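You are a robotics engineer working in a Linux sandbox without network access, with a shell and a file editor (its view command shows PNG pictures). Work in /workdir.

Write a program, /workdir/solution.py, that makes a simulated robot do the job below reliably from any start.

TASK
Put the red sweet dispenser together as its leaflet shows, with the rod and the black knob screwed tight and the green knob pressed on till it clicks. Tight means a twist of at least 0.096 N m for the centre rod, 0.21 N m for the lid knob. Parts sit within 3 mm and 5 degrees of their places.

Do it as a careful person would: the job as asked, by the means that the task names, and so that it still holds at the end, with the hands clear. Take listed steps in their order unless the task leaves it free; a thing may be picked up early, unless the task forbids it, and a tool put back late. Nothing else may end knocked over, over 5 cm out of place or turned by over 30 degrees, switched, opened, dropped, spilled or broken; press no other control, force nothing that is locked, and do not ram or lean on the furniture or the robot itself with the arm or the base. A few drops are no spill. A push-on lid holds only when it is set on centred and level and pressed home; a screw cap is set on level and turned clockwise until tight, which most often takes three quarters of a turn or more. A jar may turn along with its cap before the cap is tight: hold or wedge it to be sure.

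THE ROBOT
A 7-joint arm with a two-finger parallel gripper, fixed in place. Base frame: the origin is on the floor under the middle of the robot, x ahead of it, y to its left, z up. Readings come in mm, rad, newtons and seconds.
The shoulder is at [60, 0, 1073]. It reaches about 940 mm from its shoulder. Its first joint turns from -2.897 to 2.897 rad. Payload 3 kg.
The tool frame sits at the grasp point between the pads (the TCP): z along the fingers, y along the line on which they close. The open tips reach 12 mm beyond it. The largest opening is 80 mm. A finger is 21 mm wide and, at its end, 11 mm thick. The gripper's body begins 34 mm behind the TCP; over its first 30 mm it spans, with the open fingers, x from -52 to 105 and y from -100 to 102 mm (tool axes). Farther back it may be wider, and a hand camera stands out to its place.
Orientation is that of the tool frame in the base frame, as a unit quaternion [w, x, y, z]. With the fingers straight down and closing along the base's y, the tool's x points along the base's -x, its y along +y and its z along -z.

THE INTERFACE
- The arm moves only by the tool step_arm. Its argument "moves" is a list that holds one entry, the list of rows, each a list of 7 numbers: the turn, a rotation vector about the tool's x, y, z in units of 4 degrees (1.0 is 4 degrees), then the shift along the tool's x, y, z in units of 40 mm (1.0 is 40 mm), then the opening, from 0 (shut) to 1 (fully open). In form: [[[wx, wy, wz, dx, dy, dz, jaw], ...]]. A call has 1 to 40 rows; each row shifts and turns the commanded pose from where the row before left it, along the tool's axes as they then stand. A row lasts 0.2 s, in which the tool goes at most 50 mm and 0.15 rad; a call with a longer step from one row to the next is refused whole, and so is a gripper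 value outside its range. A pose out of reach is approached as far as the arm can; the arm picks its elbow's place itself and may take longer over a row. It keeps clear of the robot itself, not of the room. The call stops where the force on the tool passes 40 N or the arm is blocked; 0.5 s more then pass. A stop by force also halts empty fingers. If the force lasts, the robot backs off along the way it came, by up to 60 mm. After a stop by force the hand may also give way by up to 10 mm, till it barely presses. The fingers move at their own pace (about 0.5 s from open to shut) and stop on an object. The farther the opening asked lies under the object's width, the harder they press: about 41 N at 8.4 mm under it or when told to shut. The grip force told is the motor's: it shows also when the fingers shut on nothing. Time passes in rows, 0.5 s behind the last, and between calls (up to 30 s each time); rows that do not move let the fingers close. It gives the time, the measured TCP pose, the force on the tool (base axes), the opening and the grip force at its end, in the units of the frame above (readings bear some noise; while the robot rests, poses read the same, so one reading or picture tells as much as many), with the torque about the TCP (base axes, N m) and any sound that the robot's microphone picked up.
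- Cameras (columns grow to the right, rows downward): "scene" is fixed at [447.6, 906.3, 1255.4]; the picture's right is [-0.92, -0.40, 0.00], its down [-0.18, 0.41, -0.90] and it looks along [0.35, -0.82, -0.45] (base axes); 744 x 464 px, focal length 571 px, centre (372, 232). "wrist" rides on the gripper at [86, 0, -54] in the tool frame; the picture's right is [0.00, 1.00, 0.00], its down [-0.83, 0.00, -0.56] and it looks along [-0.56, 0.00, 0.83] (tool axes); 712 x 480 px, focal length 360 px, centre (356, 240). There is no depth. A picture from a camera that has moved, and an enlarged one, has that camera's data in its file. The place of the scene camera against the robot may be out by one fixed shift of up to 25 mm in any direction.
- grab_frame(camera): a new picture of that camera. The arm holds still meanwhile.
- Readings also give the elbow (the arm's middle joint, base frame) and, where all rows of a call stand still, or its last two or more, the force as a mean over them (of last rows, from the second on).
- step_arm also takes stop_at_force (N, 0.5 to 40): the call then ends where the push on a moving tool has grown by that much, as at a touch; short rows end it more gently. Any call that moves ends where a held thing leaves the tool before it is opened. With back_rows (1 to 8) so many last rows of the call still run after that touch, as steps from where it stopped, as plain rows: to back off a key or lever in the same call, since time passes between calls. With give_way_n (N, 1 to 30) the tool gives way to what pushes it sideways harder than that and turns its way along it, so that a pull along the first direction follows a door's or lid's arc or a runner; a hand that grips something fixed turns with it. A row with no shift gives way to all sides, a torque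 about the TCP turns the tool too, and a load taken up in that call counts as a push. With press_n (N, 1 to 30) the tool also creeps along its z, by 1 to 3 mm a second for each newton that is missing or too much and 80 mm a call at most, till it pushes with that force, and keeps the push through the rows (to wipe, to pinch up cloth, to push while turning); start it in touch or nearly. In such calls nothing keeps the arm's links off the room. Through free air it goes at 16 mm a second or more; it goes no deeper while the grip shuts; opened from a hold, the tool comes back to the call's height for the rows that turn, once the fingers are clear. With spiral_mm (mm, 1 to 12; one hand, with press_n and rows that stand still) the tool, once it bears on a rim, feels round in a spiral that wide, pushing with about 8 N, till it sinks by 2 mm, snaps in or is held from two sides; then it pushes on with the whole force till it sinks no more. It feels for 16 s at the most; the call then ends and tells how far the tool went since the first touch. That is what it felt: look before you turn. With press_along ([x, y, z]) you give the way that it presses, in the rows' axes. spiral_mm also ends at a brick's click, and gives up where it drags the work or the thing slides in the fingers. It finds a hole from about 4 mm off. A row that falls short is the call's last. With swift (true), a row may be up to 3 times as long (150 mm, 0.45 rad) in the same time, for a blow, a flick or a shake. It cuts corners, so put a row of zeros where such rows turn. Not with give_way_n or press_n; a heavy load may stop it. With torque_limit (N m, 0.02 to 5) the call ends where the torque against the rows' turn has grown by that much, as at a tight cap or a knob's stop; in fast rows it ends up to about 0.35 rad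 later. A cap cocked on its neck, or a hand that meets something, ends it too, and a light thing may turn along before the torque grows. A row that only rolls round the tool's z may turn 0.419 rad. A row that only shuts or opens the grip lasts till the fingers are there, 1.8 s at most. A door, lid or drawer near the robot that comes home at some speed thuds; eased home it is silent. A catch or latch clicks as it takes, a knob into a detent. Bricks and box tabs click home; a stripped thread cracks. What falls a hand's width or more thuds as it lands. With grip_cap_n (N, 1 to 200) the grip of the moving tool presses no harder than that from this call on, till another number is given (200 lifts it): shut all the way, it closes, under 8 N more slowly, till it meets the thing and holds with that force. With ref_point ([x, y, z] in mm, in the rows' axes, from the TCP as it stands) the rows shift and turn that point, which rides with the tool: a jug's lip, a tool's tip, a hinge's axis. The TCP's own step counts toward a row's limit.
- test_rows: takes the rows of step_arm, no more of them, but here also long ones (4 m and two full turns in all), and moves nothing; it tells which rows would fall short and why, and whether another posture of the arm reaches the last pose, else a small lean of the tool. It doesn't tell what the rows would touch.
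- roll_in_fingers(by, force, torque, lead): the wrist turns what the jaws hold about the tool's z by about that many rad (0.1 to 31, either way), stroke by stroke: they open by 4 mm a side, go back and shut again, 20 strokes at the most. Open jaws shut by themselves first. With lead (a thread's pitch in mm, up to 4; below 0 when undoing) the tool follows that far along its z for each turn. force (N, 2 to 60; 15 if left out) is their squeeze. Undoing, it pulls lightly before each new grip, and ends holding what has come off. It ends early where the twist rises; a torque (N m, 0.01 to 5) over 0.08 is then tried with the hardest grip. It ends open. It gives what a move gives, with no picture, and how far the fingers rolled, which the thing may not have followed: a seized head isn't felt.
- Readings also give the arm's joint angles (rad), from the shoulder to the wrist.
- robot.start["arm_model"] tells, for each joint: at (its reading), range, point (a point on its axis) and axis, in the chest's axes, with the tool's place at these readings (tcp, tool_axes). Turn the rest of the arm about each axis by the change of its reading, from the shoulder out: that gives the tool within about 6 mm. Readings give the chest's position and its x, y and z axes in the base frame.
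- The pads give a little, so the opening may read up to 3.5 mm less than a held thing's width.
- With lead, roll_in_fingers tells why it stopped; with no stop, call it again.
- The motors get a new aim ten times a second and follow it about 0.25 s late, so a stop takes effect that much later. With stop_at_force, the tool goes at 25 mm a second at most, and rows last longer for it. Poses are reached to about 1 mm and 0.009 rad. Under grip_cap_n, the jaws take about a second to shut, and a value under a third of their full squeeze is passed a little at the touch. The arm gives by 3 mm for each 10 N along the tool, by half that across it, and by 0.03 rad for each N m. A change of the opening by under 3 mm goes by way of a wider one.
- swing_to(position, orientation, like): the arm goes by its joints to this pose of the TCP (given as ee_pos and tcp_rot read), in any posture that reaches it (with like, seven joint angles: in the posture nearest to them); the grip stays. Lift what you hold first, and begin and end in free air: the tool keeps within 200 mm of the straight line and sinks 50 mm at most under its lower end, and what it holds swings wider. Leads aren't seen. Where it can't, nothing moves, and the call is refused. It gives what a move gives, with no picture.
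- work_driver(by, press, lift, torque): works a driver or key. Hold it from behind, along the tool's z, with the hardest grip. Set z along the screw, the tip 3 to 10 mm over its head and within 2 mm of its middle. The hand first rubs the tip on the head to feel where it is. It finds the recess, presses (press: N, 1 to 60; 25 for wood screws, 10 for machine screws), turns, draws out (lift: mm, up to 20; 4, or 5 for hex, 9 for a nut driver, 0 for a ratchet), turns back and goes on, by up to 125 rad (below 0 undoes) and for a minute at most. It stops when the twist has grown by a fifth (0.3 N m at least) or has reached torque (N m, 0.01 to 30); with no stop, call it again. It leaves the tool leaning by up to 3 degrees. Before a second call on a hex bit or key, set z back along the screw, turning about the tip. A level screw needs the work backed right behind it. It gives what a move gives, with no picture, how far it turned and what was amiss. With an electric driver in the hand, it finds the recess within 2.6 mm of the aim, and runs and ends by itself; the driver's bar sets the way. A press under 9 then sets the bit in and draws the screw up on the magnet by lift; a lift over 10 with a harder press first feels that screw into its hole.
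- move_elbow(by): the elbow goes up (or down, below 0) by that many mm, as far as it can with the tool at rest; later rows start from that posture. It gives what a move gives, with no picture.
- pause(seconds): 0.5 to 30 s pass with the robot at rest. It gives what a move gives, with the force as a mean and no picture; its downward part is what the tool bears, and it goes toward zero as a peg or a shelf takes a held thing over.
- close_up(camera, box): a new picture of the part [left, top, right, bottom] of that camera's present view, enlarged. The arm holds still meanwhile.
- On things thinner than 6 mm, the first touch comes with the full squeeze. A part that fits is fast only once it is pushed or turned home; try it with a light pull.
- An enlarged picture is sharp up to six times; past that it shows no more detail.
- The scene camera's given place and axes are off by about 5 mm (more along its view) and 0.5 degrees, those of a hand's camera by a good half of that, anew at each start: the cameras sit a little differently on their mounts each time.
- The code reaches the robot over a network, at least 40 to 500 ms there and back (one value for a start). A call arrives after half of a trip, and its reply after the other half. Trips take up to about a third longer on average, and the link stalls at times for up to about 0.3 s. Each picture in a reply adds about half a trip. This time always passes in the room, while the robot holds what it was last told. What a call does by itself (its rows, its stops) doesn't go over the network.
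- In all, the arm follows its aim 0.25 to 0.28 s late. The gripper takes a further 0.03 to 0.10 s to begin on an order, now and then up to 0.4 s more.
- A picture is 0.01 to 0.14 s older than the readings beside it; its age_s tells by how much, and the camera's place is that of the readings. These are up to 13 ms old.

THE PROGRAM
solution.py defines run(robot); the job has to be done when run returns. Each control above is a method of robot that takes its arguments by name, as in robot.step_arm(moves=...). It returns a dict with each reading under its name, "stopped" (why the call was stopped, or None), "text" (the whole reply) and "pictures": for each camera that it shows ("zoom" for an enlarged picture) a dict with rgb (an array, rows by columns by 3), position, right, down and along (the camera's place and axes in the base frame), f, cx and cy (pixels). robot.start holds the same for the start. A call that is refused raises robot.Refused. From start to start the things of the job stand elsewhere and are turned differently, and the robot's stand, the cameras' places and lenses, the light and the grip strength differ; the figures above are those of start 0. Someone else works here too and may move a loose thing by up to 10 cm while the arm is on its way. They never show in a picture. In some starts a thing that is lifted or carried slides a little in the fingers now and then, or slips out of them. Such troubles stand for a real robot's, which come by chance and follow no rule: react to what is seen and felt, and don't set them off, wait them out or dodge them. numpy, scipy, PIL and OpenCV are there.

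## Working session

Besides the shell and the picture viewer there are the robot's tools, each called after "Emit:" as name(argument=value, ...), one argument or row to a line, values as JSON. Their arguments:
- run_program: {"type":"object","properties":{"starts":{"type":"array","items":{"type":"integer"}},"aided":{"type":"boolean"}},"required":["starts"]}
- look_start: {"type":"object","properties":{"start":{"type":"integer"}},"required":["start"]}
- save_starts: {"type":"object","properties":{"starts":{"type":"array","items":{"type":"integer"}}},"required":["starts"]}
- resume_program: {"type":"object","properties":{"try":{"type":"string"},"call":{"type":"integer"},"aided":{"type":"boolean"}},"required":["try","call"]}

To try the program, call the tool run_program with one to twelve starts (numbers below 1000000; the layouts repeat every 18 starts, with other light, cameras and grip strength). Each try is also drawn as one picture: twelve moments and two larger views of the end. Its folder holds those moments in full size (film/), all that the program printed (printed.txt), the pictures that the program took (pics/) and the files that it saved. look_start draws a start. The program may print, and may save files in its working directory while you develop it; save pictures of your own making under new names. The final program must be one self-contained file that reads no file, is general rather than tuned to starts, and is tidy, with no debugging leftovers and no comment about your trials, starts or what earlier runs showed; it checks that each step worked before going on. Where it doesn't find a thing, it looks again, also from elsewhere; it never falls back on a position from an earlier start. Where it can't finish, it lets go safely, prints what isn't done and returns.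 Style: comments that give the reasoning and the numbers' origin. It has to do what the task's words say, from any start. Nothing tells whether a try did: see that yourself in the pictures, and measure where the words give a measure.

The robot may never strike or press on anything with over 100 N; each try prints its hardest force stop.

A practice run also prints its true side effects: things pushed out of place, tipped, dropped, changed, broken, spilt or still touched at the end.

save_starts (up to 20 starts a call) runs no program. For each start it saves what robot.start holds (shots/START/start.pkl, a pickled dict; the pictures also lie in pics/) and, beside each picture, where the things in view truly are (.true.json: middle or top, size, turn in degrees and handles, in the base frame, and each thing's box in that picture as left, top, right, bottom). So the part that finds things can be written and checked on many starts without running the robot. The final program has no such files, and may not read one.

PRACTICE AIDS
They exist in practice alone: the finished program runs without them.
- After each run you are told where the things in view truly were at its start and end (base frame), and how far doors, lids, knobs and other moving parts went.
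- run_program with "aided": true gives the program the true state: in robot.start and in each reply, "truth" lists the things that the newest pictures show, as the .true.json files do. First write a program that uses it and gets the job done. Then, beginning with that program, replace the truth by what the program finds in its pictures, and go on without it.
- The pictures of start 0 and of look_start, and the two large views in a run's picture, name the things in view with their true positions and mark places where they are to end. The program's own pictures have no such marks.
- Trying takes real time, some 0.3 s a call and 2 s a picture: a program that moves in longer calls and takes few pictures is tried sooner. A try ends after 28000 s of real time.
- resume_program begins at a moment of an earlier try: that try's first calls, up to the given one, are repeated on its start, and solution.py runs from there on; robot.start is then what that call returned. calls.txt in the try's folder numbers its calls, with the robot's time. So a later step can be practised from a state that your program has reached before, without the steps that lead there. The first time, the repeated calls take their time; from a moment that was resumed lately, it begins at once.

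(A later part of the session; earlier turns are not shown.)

```bash
cd /workdir; sed -n 1,400p src/f_job.py
```

```text
# ---------------------------------------------------------------- the job

PITCH = 1.25        # both threads are M8
FINGER_ROOM = 9.0   # between each open finger and the part on the way down
HOVER = 50.0        # above the grip: the fingertips are then clear of the tallest stud
CRAMPED = 2.5       # the cost of a grip with only a few mm round both fingers and hand
GIVE = 0.3          # mm for each N along the tool, from the data sheet


def fingertip(lean):
    """Where the fingertips are lowest: they reach 11.5 mm beyond the TCP and 10.5 mm aside."""
    return shift(10.5 * np.sign(lean), 0, 11.5)


def way_off(part, pose):
    """The fingers leave a part upward; the one inside the drum can leave only by its open end."""
    return pose[:3, 2] if part.shape is DRUM else UP


def raised(tools, by, way=UP):
    """Tool poses moved this way, but square to the closing line, so the fingers pass the part."""
    tools = np.array(tools)
    closing = tools[..., :3, 1]
    tools[..., :3, 3] += by * unit(way - closing * dot(closing, way))
    return tools


def most_lean(part, usual):
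    """Leaning by over 50 degrees on the drum's wall, the palm would meet its rim."""
    return min(usual, 50.1 * DEG) if part.shape is DRUM else usual


class Job(Scene):
    """Picks the parts up one by one and puts them in their places."""

    def __init__(self, arm):
        super().__init__(arm)
        self.missed = []        # tool poses of grips that didn't work
        self.moved = []         # the parts that have been stood aside

    # ---- choosing grips

    def awkwardness(self, poses, opening, obstacles, rises, least=0.5, way=UP):
        """For tool poses and those above them: 0 with room all round, infinite with none.

        The hand would like 20 mm of air and the fingers 8 mm; `least` is what they must have.
        """
        poses = np.array(poses)
        points = hand_points(opening)
        body, fingers = points[:len(HAND)], points[len(HAND):]
        around = [o for o in obstacles if o[0] is not TABLE]
        _, _, skew, roll, _ = posture(poses)
        cost = 0.1 * abs(roll) + 4 * skew
        for rise in rises:
            live = np.flatnonzero(np.isfinite(cost))
            if not len(live):
                break
            above = raised(poses[live], rise, way)
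            rooms = np.array([clearance(above, body, obstacles), clearance(above, fingers, around),
                              clearance(above, fingers, [(TABLE, self.places[TABLE])])])
            cramped = (1 - rooms[:2] / [[20], [8]]).clip(0).sum(0) / len(rises)
            cost[live] += np.where(rooms.min(0) > least, 2 * cramped, np.inf)
        return cost

    def best_seating(self, part, grip, least=0.5):
        """(cost, pose, room for a clockwise stroke) of the part's best turn in its seat."""
        turns = [np.eye(4)] if part.shape is GUARD else spins(10)
        seats = [self.site @ part.seat @ s for s in turns]
        cost = self.awkwardness(np.array(seats) @ grip, part.width + 8, self.things(part.shape),
                                (0, part.entry - part.seat[2, 3] + 8, HOVER, HOVER + 25), least)
        onward = [np.roll(np.isfinite(cost), k) for k in range(1, 31)]
        strokes = np.cumprod(onward, 0).sum(0) * 10 * DEG
        if part.torque:
            # A screw may be let go only once it has caught, so its first stroke should be long.
            cost = np.where(strokes > 2, cost + 0.5 * (300 * DEG - strokes), np.inf)
        return cost.min(), seats[cost.argmin()], strokes[cost.argmin()]

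    def free_spots(self, shape):
        """Places on the table and their costs: best are those with room, near the dispenser."""
        spots, chosen = self.table_spots(30), []
        spots = spots[self.inset(spots) > 80]
        room = self.gap(spots + 5 * UP, TABLE, shape) - shape.radius
        cost = (0.1 * length(spots - self.site[:3, 3]) - room.clip(max=70)) / 40
        for k in np.argsort(cost):
            if room[k] > 0 and len(chosen) < 8 and (length(spots[chosen] - spots[k]) > 50).all():
                chosen.append(k)
        if not chosen:
            raise Setback("the table is too full")
        return spots[chosen], cost[chosen] - cost[chosen[0]]

    def best_parking(self, part, grip, least=0.5):
        """(cost, pose) for putting the part on a free spot of the table.

        It may be let go at under half the slant at which it would tip over. The hand
        can turn it by about a right angle at a time, so what can't be stood up is laid
        on its side, where it can be gripped from its top's end; or at least it is moved.
        """
        shape, obstacles = part.shape, self.things(part.shape)
        spots, spot_costs = self.free_spots(shape)
        for slant in [*np.arange(0, 0.45 * shape.tipping, 12 * DEG),
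                      *[90 * DEG, 102 * DEG] * shape.tall, *[np.pi] * stands_on_head(shape)]:
            leaning = [shift(z=2 * (slant > 1)) @ settled(shape, turn(*angle * grip[:3, 1]))
                       for angle in {slant, -slant}]
            attitudes = [spin @ pose for spin in spins(30) for pose in leaning]
            stands = np.array([shift(*spot) @ attitude for spot in spots for attitude in attitudes])
            cost = (5 * slant + np.repeat(spot_costs, len(attitudes))
                    + self.awkwardness(stands @ grip, part.width + 8, obstacles, (0, HOVER), least))
            if np.isfinite(cost.min()):
                break
        live = np.flatnonzero(np.isfinite(cost))
        if len(live) and 1 < slant < 3:
            lying = [nearest_rest(shape, stand, self.site[2, 3]) for stand in stands[live]]
            regrips = [self.awkwardness([self.grip_at(part, pose, yaw, lean) for pose in lying],
                                        part.width + 2 * FINGER_ROOM, obstacles, (0, HOVER))
                       for yaw, lean in ((0, 45 * DEG), (np.pi, -45 * DEG))]
            cost[live] += np.min(regrips, 0).clip(max=5)
        return cost.min(), stands[cost.argmin()]

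    def grip_at(self, part, pose, yaw, lean, roll=0.0, offset=(0, 0, 0)):
        """A tool pose on the part. It leans about the line on which the fingers close.

        A round grip allows any such lean. The drum's axis is kept on the side
        where the hand bulges less, and a rod that lies is held near its middle.
        """
        if tilt(pose) > 135 * DEG:
            pose = flipped(part.shape, pose)
        floor = ROD.middle[2] - 12 if part.shape is ROD and tilt(pose) > 45 * DEG else part.floor
        height = floor + 1.5 - (hand(0, lean) @ fingertip(lean))[2, 3]
        tool = (pose @ turn(z=yaw) @ shift(*offset) @ shift(0, part.wall, height)
                @ hand(0, lean) @ turn(x=roll))
        # On a part that lies, the fingertips are drawn back from the table, by 8 mm at most.
        lowest = tool[2, 3] + 11.5 * tool[2, 2] - 10.5 * abs(tool[2, 0])
        return shift(z=np.clip(self.site[2, 3] + 2 - lowest, 0, 8)) @ tool

    def regret(self, tools):
        """The cost of trying again what has failed."""
        def alike(a, b):
            return apart(a, b) < 20 and length(rotvec(inverse(a) @ b)) < 0.4

        return np.array([2.0 * sum(alike(tool, old) for old in self.missed) for tool in tools])

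    def choose_grip(self, part, pose, ending):
        """(cost, tool pose) of the grip that best suits where the part is and where it goes.

        ending rates a grip at the far end: best_seating or best_parking.
        """
        # A screw is started by turning the hand round it, which needs a nearly upright hand.
        screwing = part.torque and ending == self.best_seating
        # The guard is heavier on one side. Off the closing line, that weight would spin it round.
        yaws = np.arange(0, 360, 10) * DEG
        lopsided = 2 * abs(np.cos(yaws)) * (part.shape is GUARD)
        best, limit = (np.inf, None), most_lean(part, tilt(pose) + (11 if screwing else 61) * DEG)
        for lean in sorted(np.arange(-90, 91, 5) * DEG, key=abs):
            leaning = abs(lean) * (5 if screwing else 1.5)
            if leaning > best[0] or abs(lean) > limit:
                break
            tools = [self.grip_at(part, pose, yaw, lean) for yaw in yaws]
            cost = leaning + lopsided + self.regret(tools) + self.awkwardness(
                tools, part.width + 2 * FINGER_ROOM, self.things(part.shape), (0, 20, HOVER),
                way=way_off(part, pose))
            # Only the guard isn't round, so that it matters where round it the grip is.
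            for k in np.argsort(cost)[:len(cost) if part.shape is GUARD else 1]:
                if cost[k] < best[0]:
                    total = cost[k] + ending(part, inverse(pose) @ tools[k])[0]
                    best = min(best, (total, tools[k]), key=lambda b: b[0])
        LOG("grip", part.name, ending.__name__, round(best[0], 2), best[1] is not None and polar(best[1]) / (DEG, 1, 1, DEG, DEG, DEG))
        return best

    def cramped_grip(self, part, pose):
        """(room, tool pose, opening) of the grip with most room on a part that is hemmed in.

        A low part may be gripped high, a little askew, and off centre, so that the
        closing fingers drag it along; 7 mm of it stay between the pads.
        """
        low = part.shape.middle[2] < 20
        spare = min(2 * part.shape.middle[2] - part.floor - 8.5, 9)
        # Yaw, lean, roll, and the offsets along the pads, along the closing line and upward.
        limits = np.array([np.inf, most_lean(part, 135 * DEG - abs(tilt(pose) - 90 * DEG)),
                           15 * DEG * low, 5, min(18, 36 - part.width / 2) * low, spare])
        obstacles = [(other, place) for other, place in self.things(part.shape, TABLE)
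                     if other.distance(carry(inverse(place), pose[:3, 3])) < 250]
        random = np.random.default_rng(len(self.missed))

        def opening(x):
            return part.width + 2 * abs(x[4]) + 8 + 20 * abs(x[2])

        def rated(x):
            x = x.clip(-limits, limits)
            x[5] = np.clip(x[5], 0, max(spare - part.width / 2 * abs(x[2]), 0))
            tool, points = self.grip_at(part, pose, *x[:3], x[3:]), hand_points(opening(x))
            way_down = [raised(tool, rise, way_off(part, pose)) for rise in (0, 20, HOVER)]
            room = min(clearance(way_down, points, obstacles).min(),
                       clearance([tool], points, [(TABLE, self.places[TABLE])])[0] + 3)
            merit = min(room, 8) - length(x[2:] * (4, 0.1, 0.04, 0.1)) - self.regret([tool])[0]
            return merit, room, x, tool

        sizes = np.r_[np.pi, limits[1:]]
        found = [rated(random.uniform(-1, 1, 6) * sizes) for _ in range(600)]
        for scale in (0.3, 0.25, 0.2, 0.15, 0.1, 0.07):
            found = sorted(found, key=lambda f: -f[0])[:20]
            found += [rated(f[2] + scale * random.normal(size=6) * sizes * (0.2, 0.5, 1, 1, 1, 1))
                      for f in found for _ in range(10)]
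        _, room, x, tool = max(found, key=lambda f: f[0])
        LOG("cramped", part.name, round(room, 1), x / (DEG, DEG, DEG, 1, 1, 1), polar(tool) / (DEG, 1, 1, DEG, DEG, DEG))
        return room, tool, opening(x)

    def choose_drag(self, part, pose):
        """(tool pose, shift) of the drag that gains most room for a grip, or None.

        The shut fingertips bear on the part's top. What lies goes lengthwise, or it would roll.
        """
        shape, others = part.shape, self.things(part.shape)
        hull, middle = carry(pose, shape.hull), carry(pose, shape.middle)
        if hull[:, 2].min() > self.site[2, 3] + BOARD_TOP + 3:      # from there it would fall
            return None
        if 45 * DEG < tilt(pose) < 135 * DEG and shape is not DRUM:     # that would roll away
            _, radius, bottom, top = shape.tubes[0]
            spots = carry(pose, np.linspace(bottom + 7, top - 7, 5)[:, None] * UP) + radius * UP
            ways = unit(pose[:3, 2] * [(1, 1, 0), (-1, -1, 0)])
            across = np.arctan2(pose[2, 1], pose[2, 0]) + np.pi
            grips = [(across + yaw, (90 + lean) * DEG * np.cos(yaw))
                     for yaw in (0, np.pi) for lean in range(-45, 46, 15)]
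        elif shape in (GEAR, LID, BLACK_KNOB, GREEN_KNOB):      # the others are open at the top
            spots, ways = [middle + shape.middle], [spin[:3, 0] for spin in spins(30)]
            grips = itertools.product(np.arange(0, 360, 30) * DEG, (-30 * DEG, 0, 30 * DEG))
        else:
            return None
        grips = np.array([self.grip_at(part, pose, *grip) for grip in grips])
        points = hand_points(part.width + 2 * FINGER_ROOM)
        around = self.things(part.shape, TABLE)
        leans = np.arange(-60, 61, 10) * DEG
        tools = np.array([shift(*spot) @ spin @ hand(0, lean) @ inverse(fingertip(lean))
                          for spot in spots for spin in spins(15) for lean in leans])
        start = (np.resize(abs(leans), len(tools)) + self.regret(tools)
                 + self.awkwardness(tools, 0, others, (0, 20, HOVER)))
        best, best_gain = None, 0.0
        for way in ways:
            steps, cost = np.arange(0, 151, 10)[:, None] * way, start.copy()
            gaps = self.gap(hull + steps[:, None] + UP, TABLE, shape).min(1)
            insets = self.inset(middle + steps)
            rooms = []
            for step, gap, inset in zip(steps, gaps, insets):
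                live = np.flatnonzero(np.isfinite(cost))
                if not len(live) or gap < min(gaps[0], 3) - 1.5 or inset < min(insets[0], 60):
                    break
                cost[live] = np.maximum(cost[live], self.awkwardness(
                    shift(*step) @ tools[live], 0, others, (0, HOVER)))
                rooms.append(clearance(shift(*step) @ grips, points, around).max().clip(-50, ROOM))
                gain = rooms[-1] - rooms[0] - cost.min() - 0.02 * length(step)
                if gain > best_gain:
                    best, best_gain = (tools[cost.argmin()], step), gain
        LOG("drag", part.name, round(best_gain, 1), best and (polar(best[0]) / (DEG, 1, 1, DEG, DEG, DEG), best[1] @ self.site[:3, :3]))
        return best

    # ---- holding

    def holds(self, part):
        """The pads give by up to 3.5 mm; shut on nothing they read 0."""
        return max(part.width - 4.5, 0.8) < self.arm.width < part.width + 3

    def last_look(self, part):
        """Where the part is now, in case it was moved while the arm was on its way."""
        shape, pose, hiders = part.shape, self.places[part.shape], self.hiders(part.shape)
        views = [self.arm.look(carry(pose, shape.middle), shape.radius + 15)]
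        if unhidden(carry(pose, shape.hull), views[0].eye, hiders).mean() < 0.5:
            LOG("last look hidden")
            return pose
        seen = best_match(shape, [pose], views, grid(6, 0.5), 0.5, hiders)[1]
        seen = fit(shape, seen, views, spread(shape, sliding(seen) / 2), hiders, (1, 0.8, 0.6, 0.6))
        score = match(shape, seen, views, slack=0.6, hiders=hiders)[0]
        SNAP(self, "last look", part, views, seen)
        LOG("last look", round(score, 2), show(inverse(pose) @ seen)[[0, 1, 5]], TRUE(part, seen))
        # A part that has toppled matches less well; an empty place scores under 0.3.
        if score < (0.38 if tilt(pose) > 6 * DEG else part.sure):
            raise Setback("it isn't where it was")
        return seen

    def take_hold(self, part, tool, opening=None):
        """Grips the part with the tool at this pose."""
        arm, shape = self.arm, part.shape
        grip, way = inverse(self.places[shape]) @ tool, way_off(part, self.places[shape])
        self.missed.append(tool)        # until it has worked
        self.go(raised(tool, HOVER, way))
        pose = self.places[shape] = self.last_look(part)
        arm.grip(opening or part.width + 2 * FINGER_ROOM)
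        arm.follow([raised(pose @ grip, 25, way), pose @ grip], 4, stop_at_force=5)
        if apart(arm.pose, pose @ grip) > 3:
            LOG("  met", show(inverse(pose @ grip) @ arm.pose), arm.force)
            raise Setback("the fingers met something")
        arm.grip(0)
        LOG("gripped", arm.width, arm.reply["grip_force"], arm.force, show(inverse(pose @ grip) @ arm.pose))
        if not self.holds(part):
            raise Setback("the fingers didn't shut on it")
        self.missed.pop()
        # The pads square and centre what they grip.
        held = inverse(arm.pose) @ pose
        point = carry(held, grip[2, 3] * UP)
        squared = swing(held[:3, 2], unit(held[:3, 2] * (1, 0, 1)))
        self.load = (shape, shift(point[0], -part.wall, point[2]) @ squared @ shift(*-point) @ held)
        del self.places[shape]
        self.check_load(part, lifted=False)

    def lift(self, part, height):
        """Tells whether the part came up. None weighs 3 N, and 11 N would lift the dispenser."""
        start = self.arm.aim
        free = self.move(part, [shift(z=height) @ start], 4, stop_at_force=6)
        if not free:
            self.move(part, [start], 2, stop_at_force=6)
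        return free

    def check_load(self, part, lifted=True):
        """Looks whether the part has slid in the fingers; returns the picture."""
        arm, shape = self.arm, part.shape
        if not self.holds(part):
            raise Setback("it slipped out of the fingers")
        hiders = self.hiders(shape, BASE, *(p.shape for p in self.fitted))
        view = arm.look(carry(arm.pose @ self.load[1], shape.middle), shape.radius + 60)
        pose = arm.pose @ self.load[1]
        SNAP(self, "load", part, [view], pose)
        # Between two pads it can only shift along them and pivot, and mostly it just sinks.
        # One picture shows depth poorly, so the wider a guess is, the better it has to fit.
        shifts = grid(15, 1, arm.pose[:3, 0], arm.pose[:3, 2])
        sunk = -np.arange(16)[:, None] * UP
        pivots = [arm.pose @ turn(y=a * DEG) @ self.load[1] for a in range(-30, 31, 2)]
        guesses = [(0.07, [pose], sunk[:1]),
                   (0.13, [pose], shifts[lifted | (abs(shifts[:, 2]) < 1.5)])]
        if lifted:
            guesses += [(0.08, [pose], sunk), (0.13, pivots, sunk), (0.18, pivots, shifts)]
        best = max(match(shape, pose, [view], slack=0.4, hiders=hiders)[0], part.sure - 0.1)
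        scores, was = [best], self.load[1]  #D
        for handicap, poses, tried in guesses:
            guess = best_match(shape, poses, [view], tried, 0.6, hiders)[1]
            for _ in range(2):
                guess = fit(shape, guess, [view], spread(shape, FREE / 2), hiders,
                            (1.5, 1.2, 1, 0.8, 0.6))
            score = match(shape, guess, [view], slack=0.4, hiders=hiders)[0]
            if score - handicap > best:
                best, self.load = score - handicap, (shape, inverse(arm.pose) @ guess)
            scores.append(score)  #D
        LOG("  in hand", np.array(scores), show(self.load[1] @ inverse(was)).round(1), TRUE(part, arm.pose @ self.load[1], arm.pose), "SLID" * int(was is not self.load[1]))
        return view

    def release(self, part):
        """Opens just enough for the narrow well, and draws the hand off."""
        arm = self.arm
        if self.load:
            self.places[part.shape], self.load = arm.pose @ self.load[1], None
        if arm.width < part.width + 5:
            arm.grip(part.width + 8)
        way = way_off(part, self.places.get(part.shape, self.site))
        arm.follow([raised(arm.aim, HOVER, way)], 5, stop_at_force=8)
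        if clearance([arm.aim], hand_points(80), self.things(), np.inf)[0] > 0:
            arm.grip(80)

    def set_down(self, part):
        """Puts the held part on the table, to be gripped anew."""
        self.check_load(part)
        grip = inverse(self.load[1])
        cost, stand = self.best_parking(part, grip, least=-1.5)
        if not np.isfinite(cost):
            raise Setback("there is no place to put it down")
        self.go(shift(z=30) @ stand @ grip)
        self.check_load(part)
        self.move(part, [shift(z=5) @ stand @ inverse(self.load[1])], 4, stop_at_force=4)
        self.move(part, [shift(z=-10) @ self.arm.aim], 0.8, stop_at_force=2.5)
        LOG("  set down", show(inverse(self.site) @ self.arm.pose @ self.load[1]), self.arm.force)
        self.ease(part)
        self.release(part)
        self.places[part.shape] = nearest_rest(part.shape, stand, self.site[2, 3])

    # ---- putting in

    def foot(self):
        """The held part's foot, in the dispenser's frame."""
        return carry(inverse(self.site) @ self.arm.pose, self.load[1][:3, 3])

    def move(self, part, poses, *steps, **options):
        """Follows poses with the part in the hand; tells whether nothing stopped it."""
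        whole = self.arm.follow(poses, *steps, **options)
        if not self.holds(part):
            raise Setback("it slipped out of the fingers")
        return whole

    def bring(self, part):
        """Holds the part just over its seat, level and centred; returns the room for a stroke."""
        # The cup waits a little in front of its place, clear of the chute.
        hover = shift(*(-6 if part.shape is CUP else 0) * self.site[:3, 0]
                      + (part.entry - part.seat[2, 3] + 18) * UP)
        doubted = False
        for _ in range(6):
            held, site = self.load[1], self.site
            # The hand's model has margins of 1 mm and more, which a slide may use up.
            cost, seat, stroke = self.best_seating(part, inverse(held), least=-1)
            if not np.isfinite(cost):
                raise Setback("it can't be put in as it is held")
            self.go(hover @ seat @ inverse(held))
            if not self.track_dispenser([self.check_load(part)]) and not doubted:
                self.recover_dispenser()
                doubted = True
            elif self.load[1] is held and apart(self.site, site) < 2:
```

```bash
cd /workdir; sed -n 400,753p src/f_job.py; cat my/build.sh; sed -n 255,312p runs/056_start159/calls.txt | tr '\n' ';'
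```

```text
            elif self.load[1] is held and apart(self.site, site) < 2:
                return stroke
        raise Setback("it keeps sliding in the fingers")

    def centre(self, part, place):
        """Brings the foot over this place, 2 mm above the entry.

        Only by shifts: a turn, however small, would leave the hand up to half a degree off.
        """
        for height in (4, 3, 2):
            miss = np.r_[place, part.entry + height] - self.foot()
            self.move(part, [shift(*self.site[:3, :3] @ miss) @ self.arm.aim], 2, stop_at_force=5)
            LOG("  centred", self.foot())

    def lower(self, part, height, step, force):
        """Lowers the foot to this height, or till it bears on something; returns its height."""
        goal = shift(z=height - self.foot()[2]) @ self.arm.aim
        self.move(part, [goal], step, stop_at_force=force)
        LOG("  lowered", self.foot(), self.arm.force, bool(self.arm.reply["stopped"]))
        return self.foot()[2]

    def press(self, part, force, rows, **options):
        """Pushes straight down, however the hand leans; returns the foot's height."""
        self.move(part, [self.arm.aim], rest=rows, press_n=force,
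                  press_along=(-self.arm.aim[2, :3]).tolist(), **options)
        LOG("  press", force, options, self.foot(), self.arm.force, self.arm.reply["moment"], self.arm.reply["stopped"], EXTRA(self.arm.reply))
        return self.foot()[2]

    def ease(self, part):
        """Takes the push off."""
        self.move(part, [shift(z=GIVE * max(self.arm.force[2], 0)) @ self.arm.aim], 1)

    def find_snag(self, part):
        """Lifts the part off what it bears on; returns the level direction from its axis to that.

        The place follows from how the force and the torque on the tool change.
        """
        arm = self.arm
        self.press(part, 3.5, 6)
        tool, foot = arm.pose[:3, 3], carry(arm.pose, self.load[1][:3, 3])
        force, moment = arm.force, np.array(arm.reply["moment"])
        self.move(part, [shift(z=4) @ arm.aim], 2, rest=3)
        force, moment = force - arm.force, 1000 * (moment - arm.reply["moment"])
        snag = tool + np.cross(force, moment) / max(force @ force, 1)
        snag += force * (foot - snag)[2] / max(force[2], 1)
        LOG("  snag", force, (self.site[:3, :3].T @ (snag - foot)).round(), self.foot())
        return unit((self.site[:3, :3].T @ (snag - foot))[:2])

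    def is_down(self, part):
        return self.foot()[2] < part.seat[2, 3] + 1.8

    def slide_on(self, part):
        """For the parts that chamfers guide over the post or the rod."""
        depth = part.seat[2, 3]
        self.centre(part, part.seat[:2, 3])
        self.lower(part, depth - 2, 1.5, 5)
        for options in ({}, {}, {"spiral_mm": 3}):
            if part.shape is GUARD and self.foot()[2] < depth + 5:
                self.clear_keys(part)
            if not self.is_down(part):
                self.press(part, 8, 12, **options)
        return self.is_down(part)

    def clear_keys(self, part):
        """Turns the guard off a key that it rests on.

        The two keys are 3 mm high and leave it 4 degrees of play each way.
        """
        for _ in range(4):
            if not self.is_down(part):
                side = np.sign(self.find_snag(part)[1])
                axis = shift(*carry(self.arm.pose, self.load[1][:3, 3]))
                turned = axis @ turn(z=side * 4 * DEG) @ inverse(axis) @ self.arm.aim
                self.move(part, [turned], 2, 0.02)
                self.lower(part, part.seat[2, 3] - 2, 0.8, 4)

    def sink_drum(self, part):
        """Its recess has half a mm of play and no chamfer: a ring of places is tried round it.

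        Once it is well inside, it settles level by itself when it is let go.
        """
        depth = part.seat[2, 3]
        ring = [0.9 * np.array([np.cos(a), np.sin(a)]) for a in np.arange(5) * 144 * DEG]
        for place in [(0, 0)] + ring:
            self.centre(part, place)
            if self.lower(part, depth - 2, 0.6, 3) < depth + 4:
                if not self.is_down(part):
                    self.press(part, 6, 8)
                return True
        return False

    def stand_cup(self, part):
        """The chute overhangs its place by 1.5 mm, so it goes down that far in front."""
        place, depth = part.seat[:2, 3], part.seat[2, 3]
        self.centre(part, place - (1.5, 0))
        if self.lower(part, depth + 1, 1, 4) < depth + 3:
            back = shift(*self.site[:3, :2] @ (place - self.foot()[:2]))
            self.move(part, [back @ self.arm.aim], 1, stop_at_force=3)
            self.lower(part, depth - 2, 0.6, 3)
        return self.is_down(part)

    def snap_on(self, part):
        """Presses till the click and no harder, since a hard push also pries it sideways."""
        arm = self.arm
        arm.heard = ""
        self.centre(part, part.seat[:2, 3])
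        self.lower(part, part.seat[2, 3] - 3, 0.8, 5)
        for force, options in [(8, {}), (12, {"spiral_mm": 3}), (20, {})]:
            if "snap" not in arm.heard:
                self.press(part, force, 8, **options)
        return "snap" in arm.heard.split("pop")[-1]

    def start_thread(self, part, stroke):
        """Turns the part onto its stud in one stroke, then tries it with a light pull."""
        arm = self.arm
        self.centre(part, part.seat[:2, 3])
        self.lower(part, part.thread - 4, 0.8, 4)
        if self.press(part, 4, 6) > part.thread + 2.5:      # it stands on the stud's end
            if self.press(part, 5, 8, spiral_mm=3) > part.thread + 2.5:
                return False
        axis = shift(*carry(arm.pose, self.load[1][:3, 3]))
        stroke = min(stroke, ROLL_LIMITS[1] - 0.3 - arm.reply["joint angles"][6])
        turned = [axis @ shift(z=-PITCH * a / 2 / np.pi) @ turn(z=-a) @ inverse(axis) @ arm.aim
                  for a in np.linspace(0, stroke, 38)[1:]]
        self.move(part, turned, turn_step=0.145, press_n=4, press_along=(-arm.aim[2, :3]).tolist())
        LOG("  stroke", stroke, self.foot(), arm.force, arm.reply["stopped"], arm.reply["moment"])
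        self.ease(part)
        start = arm.aim
        fast = not self.move(part, [shift(z=5) @ start], 0.4, stop_at_force=3)
        LOG("  pull", self.foot(), arm.force, fast)
        if fast:
            self.move(part, [start], 1)
        return fast

    def tighten(self, part):
        """Rolls the started part in the upright hand till the twist is reached."""
        arm = self.arm
        axis = carry(inverse(self.site) @ arm.pose, self.load[1][:3, 3])
        arm.grip(part.width + 12)
        self.places[part.shape], self.load = self.site @ shift(*axis), None
        arm.follow([self.site @ shift(*axis + (part.floor + 13) * UP)
                    @ hand(heading(inverse(self.site) @ arm.aim @ DOWN))], 2)
        for _ in range(6):
            arm.take(arm.robot.roll_in_fingers(by=31, force=15, torque=part.torque, lead=PITCH))
            arm.jaw = arm.width / 80
            LOG("  roll", show(inverse(self.site) @ arm.pose @ DOWN), arm.reply["stopped"], EXTRA(arm.reply), arm.reply["time"])
            if "rose to the torque" in (arm.reply["stopped"] or ""):
                return
            if arm.width < part.width / 2:
                raise Setback("it fell off its thread")
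        raise Setback("it doesn't get tight")

    def insert(self, part):
        """Puts the held part in, lifting it off and looking anew where it doesn't go."""
        way_in = {DRUM: self.sink_drum, GREEN_KNOB: self.snap_on, CUP: self.stand_cup}
        for attempt in range(3):
            if attempt:
                self.check_load(part)
                self.recover_dispenser()
            stroke = self.bring(part)
            if part.torque:
                if self.start_thread(part, stroke):
                    return self.tighten(part)
            elif way_in.get(part.shape, self.slide_on)(part):
                return self.ease(part)
            LOG("  AGAIN")
            if not self.lift(part, part.entry + 10 - self.foot()[2]):   # it has caught after all
                return self.tighten(part) if part.torque else None
        raise Setback("it doesn't go in")

    def is_seated(self, part):
        """Looks, if need be from other sides, whether the part sits in its place.

        2.5 mm and 4.5 degrees are what the task allows, less the pictures' own error.
        """
        shape = part.shape
        self.places[shape] = self.site @ part.seat
        views = [self.arm.look()]
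        for attempt in range(2):
            if attempt:
                self.recover_dispenser()
                views.append(self.look_at(shape, self.site @ part.seat, views, margin=60))
            else:
                self.track_dispenser(views)
            seat, hiders = self.site @ part.seat, self.hiders(shape)
            SNAP(self, "seated", part, views, seat)
            pose = fit(shape, seat, views, spread(shape, FREE / 2), hiders,
                       (3, 2, 1.5, 1, 0.8, 0.6))
            score = match(shape, pose, views, slack=0.7, hiders=hiders)[0]
            LOG("seated", part.name, round(score, 2), show(inverse(seat) @ pose), TRUE(part, pose), self.arm.reply["time"])
            rise = (carry(pose, shape.hull) - carry(seat, shape.hull))[:, 2]
            if (score > part.sure + 0.1 and apart(pose, seat) < 2.5 and abs(rise).max() < 3
                    and length(rotvec(inverse(seat) @ pose)) < 4.5 * DEG):
                del self.places[shape]
                return True
        return False

    # ---- the steps

    def free_hand(self, part):
        """Brings the hand back to free air, empty."""
        arm = self.arm
        if self.load and self.holds(part):
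            return self.set_down(part)
        if self.load:       # what slipped out is sought below the hand: in its seat or on the table
            pose, seat = arm.pose @ self.load[1], self.site @ part.seat
            if length((pose - seat)[:2, 3]) > 15:
                seat = nearest_rest(part.shape, pose, self.site[2, 3])
            self.places[part.shape], self.load = seat, None
        if self.room() < 10:
            self.release(part)

    def drag(self, part, tool, move):
        """Draws the part over the table, which holds it less firmly than the fingertips do."""
        arm, shape = self.arm, part.shape
        touch = inverse(self.places[shape]) @ tool
        self.missed.append(tool)
        self.go(raised(tool, HOVER))
        pose = self.last_look(part)
        arm.grip(0)
        if (arm.follow([raised(pose @ touch, 6)], 4, stop_at_force=4)
                and not arm.follow([raised(pose @ touch, -5)], 1, stop_at_force=2)):
            LOG("  touched", show(arm.pose @ inverse(pose @ touch))[:3], arm.force)
            arm.follow([shift(*move) @ arm.aim], 3, press_n=5,
                       press_along=(-arm.aim[2, :3]).tolist())
            LOG("  dragged", (arm.pose - pose @ touch)[:3, 3], arm.force, arm.reply["stopped"])
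            self.places[shape] = shift(*move) @ pose
        arm.follow([raised(arm.aim, HOVER)], 5, stop_at_force=8)

    def move_aside(self, part):
        """Stands the part upright on a free spot, or at least brings it nearer to that."""
        pose = self.places[part.shape]
        cost, tool = self.choose_grip(part, pose, self.best_parking)
        if part.shape is DRUM and tilt(pose) > 1:       # either end may become its top
            other = self.choose_grip(part, flipped(DRUM, pose), self.best_parking)
            if other[0] < cost:
                cost, tool = other
                pose = self.places[DRUM] = flipped(DRUM, pose)
        # Any grip on a part that lies costs more, for the hand's lean and for the second grip.
        if cost < CRAMPED + 4 * tilt(pose) + 6 * (tilt(pose) > 1):
            self.take_hold(part, tool)
        else:
            room, tool, opening = self.cramped_grip(part, pose)
            if room < 2 and (drag := self.choose_drag(part, pose)):
                self.drag(part, *drag)
                raise Setback("it was hemmed in")
            if room < -1:
                raise Setback("no grip suits it")
            self.take_hold(part, tool, opening)
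        if not self.lift(part, 40):
            self.release(part)
            raise Setback("it doesn't come up")
        self.set_down(part)
        self.moved.append(part)

    def put_in(self, part):
        """Fits one part. If it leans, lies or is hard to get at, it is stood elsewhere first."""
        pose, cost, tool = self.locate(part), np.inf, None
        if tilt(pose) < 6 * DEG:
            cost, tool = self.choose_grip(part, pose, self.best_seating)
        if tool is None or cost > CRAMPED + 1 + 2 * self.moved.count(part):
            self.move_aside(part)
            raise Setback("it can't be gripped as its seat needs")
        self.take_hold(part, tool)
        if self.lift(part, 40):
            self.insert(part)
        elif part.torque and length(self.foot()[:2]) < 3:       # it is on its thread already
            self.tighten(part)
        self.release(part)
        if not self.is_seated(part):
            raise Setback("it isn't in its place")
        self.fitted.append(part)

    def shut_in(self, part):
        """Whether the dispenser, once it is tall, may keep the hand from the part."""
        if part.shape not in self.places:
            return True
        before = PARTS[:PARTS.index(part)]
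        then = Job(self.arm)
        then.fitted = before
        then.places = {shape: pose for shape, pose in self.places.items()
                       if all(shape is not p.shape for p in before)}
        pose = self.places[part.shape]
        # Its radius, 59 mm, the reach of the forearm's plate, 135 mm, and some air come to 220 mm.
        return (apart(pose, self.site) < 220
                and then.choose_grip(part, pose, then.best_parking)[0] > CRAMPED)

    def fetch_out(self, part):
        self.locate(part)
        if self.shut_in(part):
            self.move_aside(part)

    def persist(self, step, part, attempts):
        """Does the step; after a setback it frees the hand and begins anew from what it sees."""
        for _ in range(attempts):
            try:
                if self.load:
                    self.free_hand(part)
                return step(part)
            except Setback as setback:
                LOG("SETBACK", part.name, setback, self.arm.width, show(inverse(self.site) @ self.arm.pose)[:3], self.arm.reply["time"])
                print(f"Setback with the {part.name}: {setback}.")
                with suppress(Setback):
                    self.free_hand(part)
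        raise Setback(f"{attempts} setbacks with the {part.name}")

    def look_round(self):
        """Finds the dispenser, the furniture and the loose things, if need be all over again."""
        for _ in range(3):
            try:
                first = self.find_dispenser()
                self.find_furniture([first])
                self.measure_dispenser()
                views = [first] + self.survey()
                self.find_furniture(views)
                LOG("furniture", show(inverse(self.site) @ self.places[TABLE]), LEAFLET in self.places and show(inverse(self.site) @ self.places[LEAFLET]))
                return self.note_all(views)
            except Setback as setback:
                LOG("SETBACK looking round", setback)
                trouble, self.arm.error[:] = setback, 0
                self.withdraw()
        raise trouble

    def work(self):
        """The whole job, in the leaflet's order."""
        self.look_round()
        for k, part in enumerate(PARTS):
            if part.shape is ROD:       # from here on the dispenser is tall
                for later in filter(self.shut_in, PARTS[k + 1:]):
                    # Should this fail, the part gets another chance in its turn.
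                    with suppress(Setback):
                        self.persist(self.fetch_out, later, 3)
            self.persist(self.put_in, part, 10)

    def withdraw(self):
        """Ends with the hand empty and well clear."""
        for part in PARTS:
            if self.load and self.load[0] is part.shape:
                # With no place for it, it is let down onto whatever is below.
                self.arm.follow([shift(z=-300) @ self.arm.aim], 4, stop_at_force=3)
                self.release(part)
        if BASE in self.places:
            with suppress(Setback):
                self.go(overview(bearing(self.site[:3, 3])))


def run(robot):
    job = Job(Arm(robot))
    try:
        job.work()
        print("The dispenser is put together.")
    except (Setback, robot.Refused) as trouble:
        print(f"Not done: {', '.join(p.name for p in PARTS if p not in job.fitted)} ({trouble}).")
    job.withdraw()
cd /workdir; cat src/*.py my/debug.py $1 > solution.py
255 706.2 s swing_to;256 707.7 s swing_to;257 707.9 s grab_frame;258 711.3 s swing_to;259 713.5 s swing_to;260 715.8 s swing_to;261 716.8 s swing_to;262 717.0 s close_up;263 718.6 s swing_to;264 718.8 s close_up;265 733.6 s swing_to;266 735.8 s swing_to;267 738.0 s swing_to;268 739.2 s swing_to;269 739.4 s grab_frame;270 742.0 s swing_to;271 744.3 s swing_to;272 746.5 s swing_to;273 747.6 s swing_to;274 747.8 s close_up;275 749.8 s swing_to;276 750.0 s close_up;277 769.4 s swing_to;278 770.7 s swing_to;279 770.9 s grab_frame;280 773.6 s swing_to;281 773.8 s grab_frame;282 777.3 s swing_to;283 777.5 s grab_frame;284 779.7 s swing_to;285 781.8 s swing_to;286 781.9 s grab_frame;287 784.2 s swing_to;288 786.8 s swing_to;289 787.0 s grab_frame;290 789.2 s swing_to;291 792.0 s swing_to;292 792.2 s grab_frame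;293 823.5 s swing_to;294 825.0 s swing_to;295 825.1 s grab_frame;296 827.6 s swing_to;297 829.4 s swing_to;298 829.6 s close_up;299 833.1 s swing_to;300 833.3 s close_up;301 853.4 s swing_to;302 856.2 s swing_to;303 858.7 s swing_to;304 859.9 s swing_to;305 861.1 s swing_to;306 861.4 s close_up;307 862.7 s step_arm;308 866.2 s step_arm;309 867.8 s step_arm;310 868.0 s close_up;311 871.1 s step_arm;312 871.2 s close_up;
```

View /workdir/runs/056_start159/film/09_769s.png

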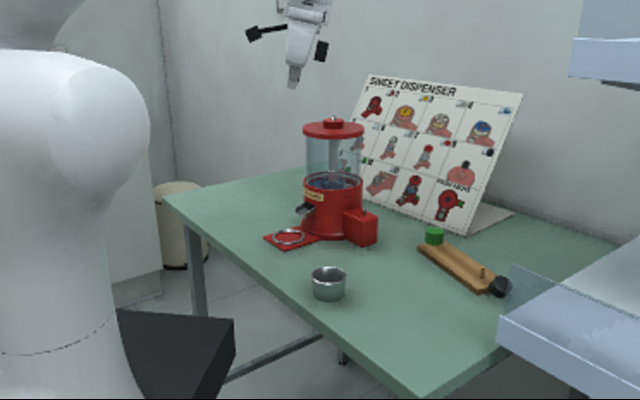

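```bash
cd /workdir; cat my/debug.py; ls runs/056_start159/pics | tail -50 | tr '\n' ' '; cat my/t34.py | head -60
```

```text
np.set_printoptions(precision=2, suppress=True, linewidth=200, legacy="1.25")
_log = open("log.txt", "w")
def LOG(*a):
    if a[0] != "  free": print(*a, file=_log, flush=True)
def show(T): return np.r_[T[:3, 3], rotvec(T) / DEG]
def EXTRA(r): return [l[:150] for l in r['text'].split('\n') if l.split(':')[0] not in ('time','ee_pos','tcp_rot','force','moment','grip_width','grip_force','joint angles','elbow','chest position','chest axes','mean force','truth','stops so far','elbow') and not l.startswith(('joints allow','stopped'))]
NAMES = {p.shape: p.name for p in PARTS} | {BOARD: "board"}
import pickle as _pickle
_snaps = open("snaps.pkl", "wb")
_truth = {}
_TN = {'gear': 'drive gear', 'wheel': 'portion wheel', 'guard': 'guard plate', 'drum': 'dispenser drum', 'lid': 'dispenser lid', 'cup': 'catch cup', 'rod': 'centre rod', 'black knob': 'lid knob', 'green knob': 'turning knob'}
_H = {'gear': 20, 'wheel': 26, 'guard': 15, 'drum': 110, 'lid': 24, 'cup': 34, 'rod': 127.5, 'black knob': 20, 'green knob': 24}
_View_init = View.__init__
def _init(self, picture, error, opening=None):
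    _View_init(self, picture, error, opening)
    self.key = (np.array(picture["position"]), picture["f"], picture["cx"], opening)
View.__init__ = _init
class _Spy:
    def __init__(self, robot): self._r = robot; self.start = robot.start; self.Refused = robot.Refused; self.n = 0
    def __getattr__(self, name):
        def call(**k):
            r = getattr(self._r, name)(**k); self.n += 1
            if name == "step_arm" and "press_n" in k and not _truth.get("_said"): LOG("keys", list(r)); _truth["_said"] = 1
            if r.get("pictures") and r.get("truth"):
                _s = _truth.get('_said'); _truth.clear(); _truth['_said'] = _s; t = r["truth"]; t = t.get("things", t) if isinstance(t, dict) else t
                _truth.update({x["name"]: x for x in t if isinstance(x, dict) and "name" in x})
            if any(w in r["text"].lower() for w in ("sound", "heard", "thud", "click", "crack")) or (r.get("stopped") and "changed by as much" not in r["stopped"]):
                LOG("    [%d %s]" % (self.n, name), r.get("stopped"), EXTRA(r))
            return r
        return call
def TRUE(part, pose, axes=np.eye(4)):
    t = _truth.get(_TN[part.name])
    if not t: return "-"
    mid = carry(pose, (-12 * (part.shape is GUARD), 0, _H[part.name] / 2))
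    return "true" + str((axes[:3, :3].T @ (np.array(t["centre"]) - mid)).round(1)) + (" tilt %s" % t["tilt"] if t.get("tilt") else "")
def SNAP(job, tag, part, views, pose):
    _pickle.dump(dict(tag=tag, part=part and part.name, views=[v.key for v in views], pose=pose, error=job.arm.error.copy(), tool=job.arm.pose,
        places={NAMES.get(s, "base" if s is BASE else "table" if s is TABLE else "leaflet" if s is LEAFLET else "shelving"): p for s, p in job.places.items()},
        fitted=[p.name for p in job.fitted], load=job.load and job.load[1], truth=dict(_truth), call=job.arm.robot.n), _snaps); _snaps.flush()
_run = run
def run(robot):
    _run(_Spy(robot))
334_wrist.json 334_wrist.png 337_zoom.json 337_zoom.png 339_zoom.json 339_zoom.png 345_zoom.json 345_zoom.png 350_zoom.json 350_zoom.png 352_zoom.json 352_zoom.png 353_zoom.json 353_zoom.png 354_zoom.json 354_zoom.png 355_zoom.json 355_zoom.png 356_zoom.json 356_zoom.png 358_zoom.json 358_zoom.png 359_zoom.json 359_zoom.png 360_zoom.json 360_zoom.png 361_zoom.json 361_zoom.png 363_zoom.json 363_zoom.png 364_zoom.json 364_zoom.png 365_zoom.json 365_zoom.png 366_zoom.json 366_zoom.png 368_zoom.json 368_zoom.png 369_zoom.json 369_zoom.png 370_zoom.json 370_zoom.png 371_zoom.json 371_zoom.png 373_zoom.json 373_zoom.png 374_zoom.json 374_zoom.png 375_zoom.json 375_zoom.png exec(open('my/dev.py').read())
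import time
LOG=lambda *a: None
class A: pass
def world(i):
    t=truth(i); a=A(); a.width=80; a.jaw=1; J=Job(a); site=t['site']
    J.places={BASE:site,TABLE:site@shift(86,-18),SHELVING:site@shift(86,-18),LEAFLET:site@pickle.load(open("my/leaflets.pkl","rb"))[i]}
    for n,sh in TNAMES.items():
        if n in t: J.places[sh]=t[n]
    a.aim=a.pose=overview(bearing(site[:3,3])); return J
if __name__=='__main__':
  for i in map(int,sys.argv[1].split(',')):
    J=world(i); out=[]; t0=time.time()
    for k,p in enumerate(PARTS):
        if p.shape is ROD: out.append('shut:%s'%[q.name for q in PARTS[k+1:] if J.shut_in(q)])
        if p.shape in J.places:
            pose=J.places[p.shape]; c,tool=J.choose_grip(p,pose,J.best_seating)
            if tool is None:
                c,tool=J.choose_grip(p,pose,J.best_parking); out.append('%s PARK %.1f'%(p.name[:3],c))
            else:
                g=inverse(pose)@tool; c2,seat,st=J.best_seating(p,g)
                w=route(J.arm.aim,raised(tool,HOVER),hand_points(80),J.things())
                J.load=(p.shape,inverse(g)); del J.places[p.shape]; J.arm.width=p.width; J.arm.jaw=0
                hv=shift(*(-6 if p.shape is CUP else 0)*J.site[:3,0]+(p.entry-p.seat[2,3]+10)*UP)@seat@g
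                w2=route(shift(z=40)@tool,hv,J.bulk(),J.things()); J.load=None; J.arm.width=80; J.arm.jaw=1; J.arm.aim=raised(seat@g,HOVER)
                out.append('%s %.1f/%d%s%s%s'%(p.name[:3],c,round(polar(tool)[4]/DEG),' y%d r%.0f'%(polar(hv)[3]/DEG,clearance([seat@g],hand_points(p.width+8)[:len(HAND)],J.things())[0]) if k>6 else '',' NOWAY1'*(w is None),' NOWAY2'*(w2 is None)))
            J.places.pop(p.shape,None)
        else: out.append(p.name[:3]+' ?')
        J.fitted.append(p)
    print(i,'; '.join(out),round(time.time()-t0))
```

View /workdir/runs/056_start159/film/10_972s.png

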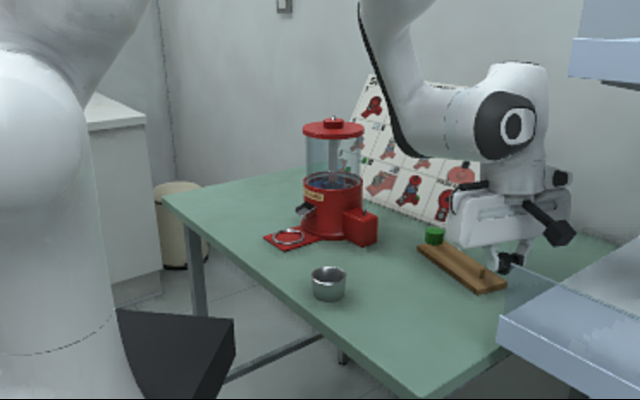

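```bash
cd /workdir; export OMP_NUM_THREADS=1 OPENBLAS_NUM_THREADS=1; cat my/dev.py | head -40; cat src/c_arm.py; cat runs/056_start159/pics/375_zoom.json; ls shots | tr '\n' ' '
```

```text
import glob,sys,os,json
for _f in sorted(glob.glob('/workdir/src/*.py')): exec(compile(open(_f).read(),_f,'exec'))
np.set_printoptions(precision=2,suppress=True,linewidth=170)
def load(p):
    p=p[:-4] if p.endswith('.png') else p
    d=json.load(open(p+'.json')); d={k:(np.array(v) if isinstance(v,list) else v) for k,v in d.items()}
    d['rgb']=cv2.imread(p+'.png')[:,:,::-1].copy(); return d
def overlay(view,things,k=1,hiders=(),mask=True):
    im=cv2.resize(view.image[:,:,::-1],None,fx=k,fy=k,interpolation=cv2.INTER_CUBIC).clip(0,255)
    im=(255*(im/255)**.65).astype(np.uint8)
    if mask:
        cs,_=cv2.findContours(cv2.resize(view.free,None,fx=k,fy=k,interpolation=cv2.INTER_NEAREST),cv2.RETR_LIST,cv2.CHAIN_APPROX_NONE); cv2.drawContours(im,cs,-1,(255,0,255),1)
    for sh,T in things:
        p,n=visible_edges(sh,T,view,hiders,200)
        for q in view.project(carry(T,p)):
            if abs(q).max()<3000: cv2.circle(im,(int(((q[0]+.5)*k-.5)*16),int(((q[1]+.5)*k-.5)*16)),13,(255,255,0),-1,cv2.LINE_AA,4)
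    return im
def montage(ims,cols,out='/workdir/my/t1.png',w=620):
    ims=[cv2.resize(i,(w,int(w*480/712)),interpolation=cv2.INTER_AREA) for i in ims]
    while len(ims)%cols: ims.append(ims[0]*0)
    cv2.imwrite(out,np.vstack([np.hstack(ims[i:i+cols]) for i in range(0,len(ims),cols)]))
def show(T): return np.r_[T[:3,3],rotvec(T)/DEG]
def resid(shape_edges,base_shape,T,views,w=0.8,hiders=()):
    """per-curve radial / vertical correction"""
    for e in shape_edges:
        sh=Shape(edges=[e],tubes=base_shape.tubes,boxes=base_shape.boxes,opaque=base_shape.opaque); A=[];b=[];W=[];N=0
        for v in views:
            p,t=sh.edges(carry(inverse(T),v.eye),9999)
            if not len(p): continue
            s=v.shows(carry(T,p))
            for o,oT in hiders: s&=~o.hides(carry(inverse(oT)@T,p),carry(inverse(oT),v.eye))
            p,t=p[s],t[s]
            if len(p)<3: continue
            n=v.normals(carry(T,p),t@T[:3,:3].T); at=v.project(carry(T,p)); sc=v.scale(T[:3,3])
            m,wt=nearest_edges(v,at,n,max(1.5,w*sc)); out=np.cross(t,UP)
            A.append(np.array([((v.project(carry(T,p+d))-at)*n).sum(1) for d in (out,UP,np.array([1,0,0]),np.array([0,1,0]))]).T/sc); b.append(m/sc); W.append(wt); N+=len(p)
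        if not A: continue
        A,b,W=np.vstack(A),np.concatenate(b),np.concatenate(W); x=np.zeros(4)
        for i in range(10):
            ww=W/(1+((b-A@x)/.2)**2)**2; x=np.linalg.solve((A.T*ww)@A+.3*np.eye(4),(A.T*ww)@b)
# ---------------------------------------------------------------- moving

def partway(a, b, share):
    return shift(*(b[:3, 3] - a[:3, 3]) * share) @ a @ turn(*rotvec(inverse(a) @ b) * share)


def between(a, b, step, turn_step):
    """Poses on the straight way from a to b, without a."""
    count = max(1, int(np.ceil(max(apart(a, b) / step,
                                   length(rotvec(inverse(a) @ b)) / turn_step))))
    return [partway(a, b, k / count) for k in range(1, count + 1)]


class Linkage:
    """The arm model of robot.start, to foresee the way of a swing."""

    def __init__(self, start):
        model = start["arm_model"]
        self.at, self.axes = np.array(model["at"]), np.array(model["axis"])
        self.points = np.array(model["point"]) + start["chest position"]
        self.tool = frame(np.add(model["tcp"], start["chest position"]),
                          np.transpose(model["tool_axes"]))

    def forward(self, angles):
        """The tool's pose, and its shift and turn for each rad of each joint."""
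        pose, axes, points = np.eye(4), [], []
        for point, axis, angle in zip(self.points, self.axes, angles - self.at):
            pose = pose @ shift(*point) @ turn(*axis * angle) @ shift(*-point)
            axes.append(pose[:3, :3] @ axis)
            points.append(carry(pose, point))
        pose = pose @ self.tool
        return pose, np.hstack([np.cross(axes, pose[:3, 3] - points), axes]).T

    def nearest(self, goal, like):
        """The joint angles nearest to `like` that bring the tool to the goal."""
        angles, weights = like, np.array([1, 1, 1, 200, 200, 200])      # 200 mm: the hand's length
        for _ in range(30):
            pose, slopes = self.forward(angles)
            slopes = weights[:, None] * slopes
            miss = weights * np.r_[(goal - pose)[:3, 3], rotvec(goal @ inverse(pose))]
            step = np.linalg.solve(slopes.T @ slopes + np.eye(7),
                                   slopes.T @ miss + 0.5 * (like - angles))
            angles = angles + step / max(1, 4 * length(step))
        return angles

    def sway(self, start, end):
        """How far the hand leaves its way while the joints go evenly from start to end."""
        first, last = self.forward(start)[0], self.forward(end)[0]
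        marks = [(0, 0, 0), (100, 0, -60), (0, 100, -60), (0, -100, -60), (0, 0, -200)]
        straight = unpolar((polar(first) + polar(last)) / 2)
        halfway = self.forward((start + end) / 2)[0]
        return length(carry(halfway, marks) - carry(straight, marks)).max()


class Arm:
    """The robot's controls in terms of poses.

    Rows go on from the commanded pose, which the robot doesn't tell. The tool
    sticks up to 1 mm to either side of it, so `aim` averages the readings.
    """

    def __init__(self, robot):
        self.robot, self.linkage = robot, Linkage(robot.start)
        self.error = np.zeros(6)        # of the hand camera on its mount
        self.offset = np.zeros(3)       # of the pose readings against the camera's places
        self.heard = ""
        self.take(robot.start)
        self.jaw = 0.0 if robot.start["grip_force"] > 5 else min(self.width / 80, 1.0)

    def take(self, reply, goal=None):
        """Notes a reply; goal is the commanded pose where that is known."""
        w, x, y, z = reply["tcp_rot"]
        self.pose = frame(reply["ee_pos"] + self.offset,
                          Rotation.from_quat([x, y, z, w]).as_matrix())
        self.reply, self.width = reply, reply["grip_width"]
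        self.force = np.array(reply.get("mean force", reply["force"]))
        self.heard += "".join(text for text in reply["text"].splitlines()
                              if text.startswith("heard"))
        if goal is None:
            self.aim, self.samples = self.pose, 0
        else:
            self.samples += 1
            self.aim = partway(goal, self.pose, max(1 / self.samples, 0.25))
        return reply

    def rows(self, poses):
        changes = [inverse(a) @ b for a, b in zip([self.aim] + poses, poses)]
        return [np.r_[rotvec(c) / (4 * DEG), c[:3, 3] / 40, self.jaw].tolist() for c in changes]

    def follow(self, poses, step=40.0, turn_step=0.13, rest=0, **options):
        """Goes through these poses, then rests for some rows; tells whether it got there.

        A row may be 50 mm and 0.15 rad long, and a call may have 40 of them.
        """
        poses = [p for a, b in zip([self.aim] + poses, poses)
                 for p in between(a, b, step, turn_step)]
        poses += poses[-1:] * rest
        while poses:
            now, poses = poses[:40], poses[40:]
            reply = self.robot.step_arm(moves=[self.rows(now)], **options)
            whole = not reply["stopped"] and "out of reach" not in reply["text"]
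            self.take(reply, now[-1] if whole and "press_n" not in options else None)
            if not whole:
                return False
        return True

    def swing_to(self, pose, room):
        """Goes to the pose by the joints, unless the hand would stray farther than room."""
        now = np.array(self.reply["joint angles"])
        for like in (joints(pose), now):
            angles = self.linkage.nearest(pose, like)
            if self.linkage.sway(now, angles) < room:
                x, y, z, w = Rotation.from_matrix(pose[:3, :3]).as_quat()
                try:
                    reply = self.robot.swing_to(position=(pose[:3, 3] - self.offset).tolist(),
                                                orientation=[w, x, y, z], like=angles.tolist())
                except self.robot.Refused:
                    LOG("  swing refused", polar(pose), angles)
                    continue
                self.take(reply, None if reply["stopped"] else pose)
                if abs(angles - reply["joint angles"]).max() > 0.1: LOG("  joints differ", angles, reply["joint angles"])  #D
                if reply["stopped"]:
                    raise Setback(reply["stopped"])
                return True
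            LOG("  sway", round(self.linkage.sway(now, angles)), round(room), now, angles)
        return False

    def grip(self, opening):
        self.jaw = float(np.clip(opening / 80, 0, 1))
        self.follow([self.aim])

    def look(self, point=None, radius=0.0):
        """A picture of the hand camera, enlarged to the ball round point if there is one."""
        if point is None:
            picture = self.robot.grab_frame(camera="wrist")["pictures"]["wrist"]
        else:
            lens = self.robot.start["pictures"]["wrist"]
            size = np.array(lens["rgb"].shape[1::-1])
            *across, depth = carry(inverse(self.pose @ MOUNT @ nudge(self.error)), point)
            scale = lens["f"] / max(depth, 1)
            half = size / 2 * np.clip(2 * radius * scale / size[1], 1 / 6, 1)
            middle = np.clip(np.array(across) * scale + size / 2, half, size - half)
            box = np.rint(np.r_[middle - half, middle + half]).astype(int).tolist()
            picture = self.robot.close_up(camera="wrist", box=box)["pictures"]["zoom"]
        view = View(picture, self.error, self.width)
        # Everything is measured by the camera, so its idea of the tool's place counts.
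        change = view.tool[:3, 3] - self.pose[:3, 3]
        self.offset = self.offset + change
        self.aim, self.pose = shift(*change) @ self.aim, view.tool
        return view


{"position": [595.8, 264.3, 871.3], "right": [-0.8755, -0.4827, 0.0249], "down": [-0.4256, 0.7943, 0.4336], "along": [-0.2291, 0.369, -0.9008], "f": 360.1, "cx": 356.0, "cy": 240.0, "age_s": 0.024}0 1 10 11 117 12 126 13 14 15 16 17 2 200 201 202 203 204 205 206 207 208 209 21 210 211 212 213 214 215 216 217 218 219 220 221 222 223 224 225 226 227 228 229 230 231 232 233 234 235 236 237 238 239 240 241 242 243 244 245 246 247 248 249 250 251 252 253 254 255 256 257 258 3 4 5 6 7 8 9 91 
```

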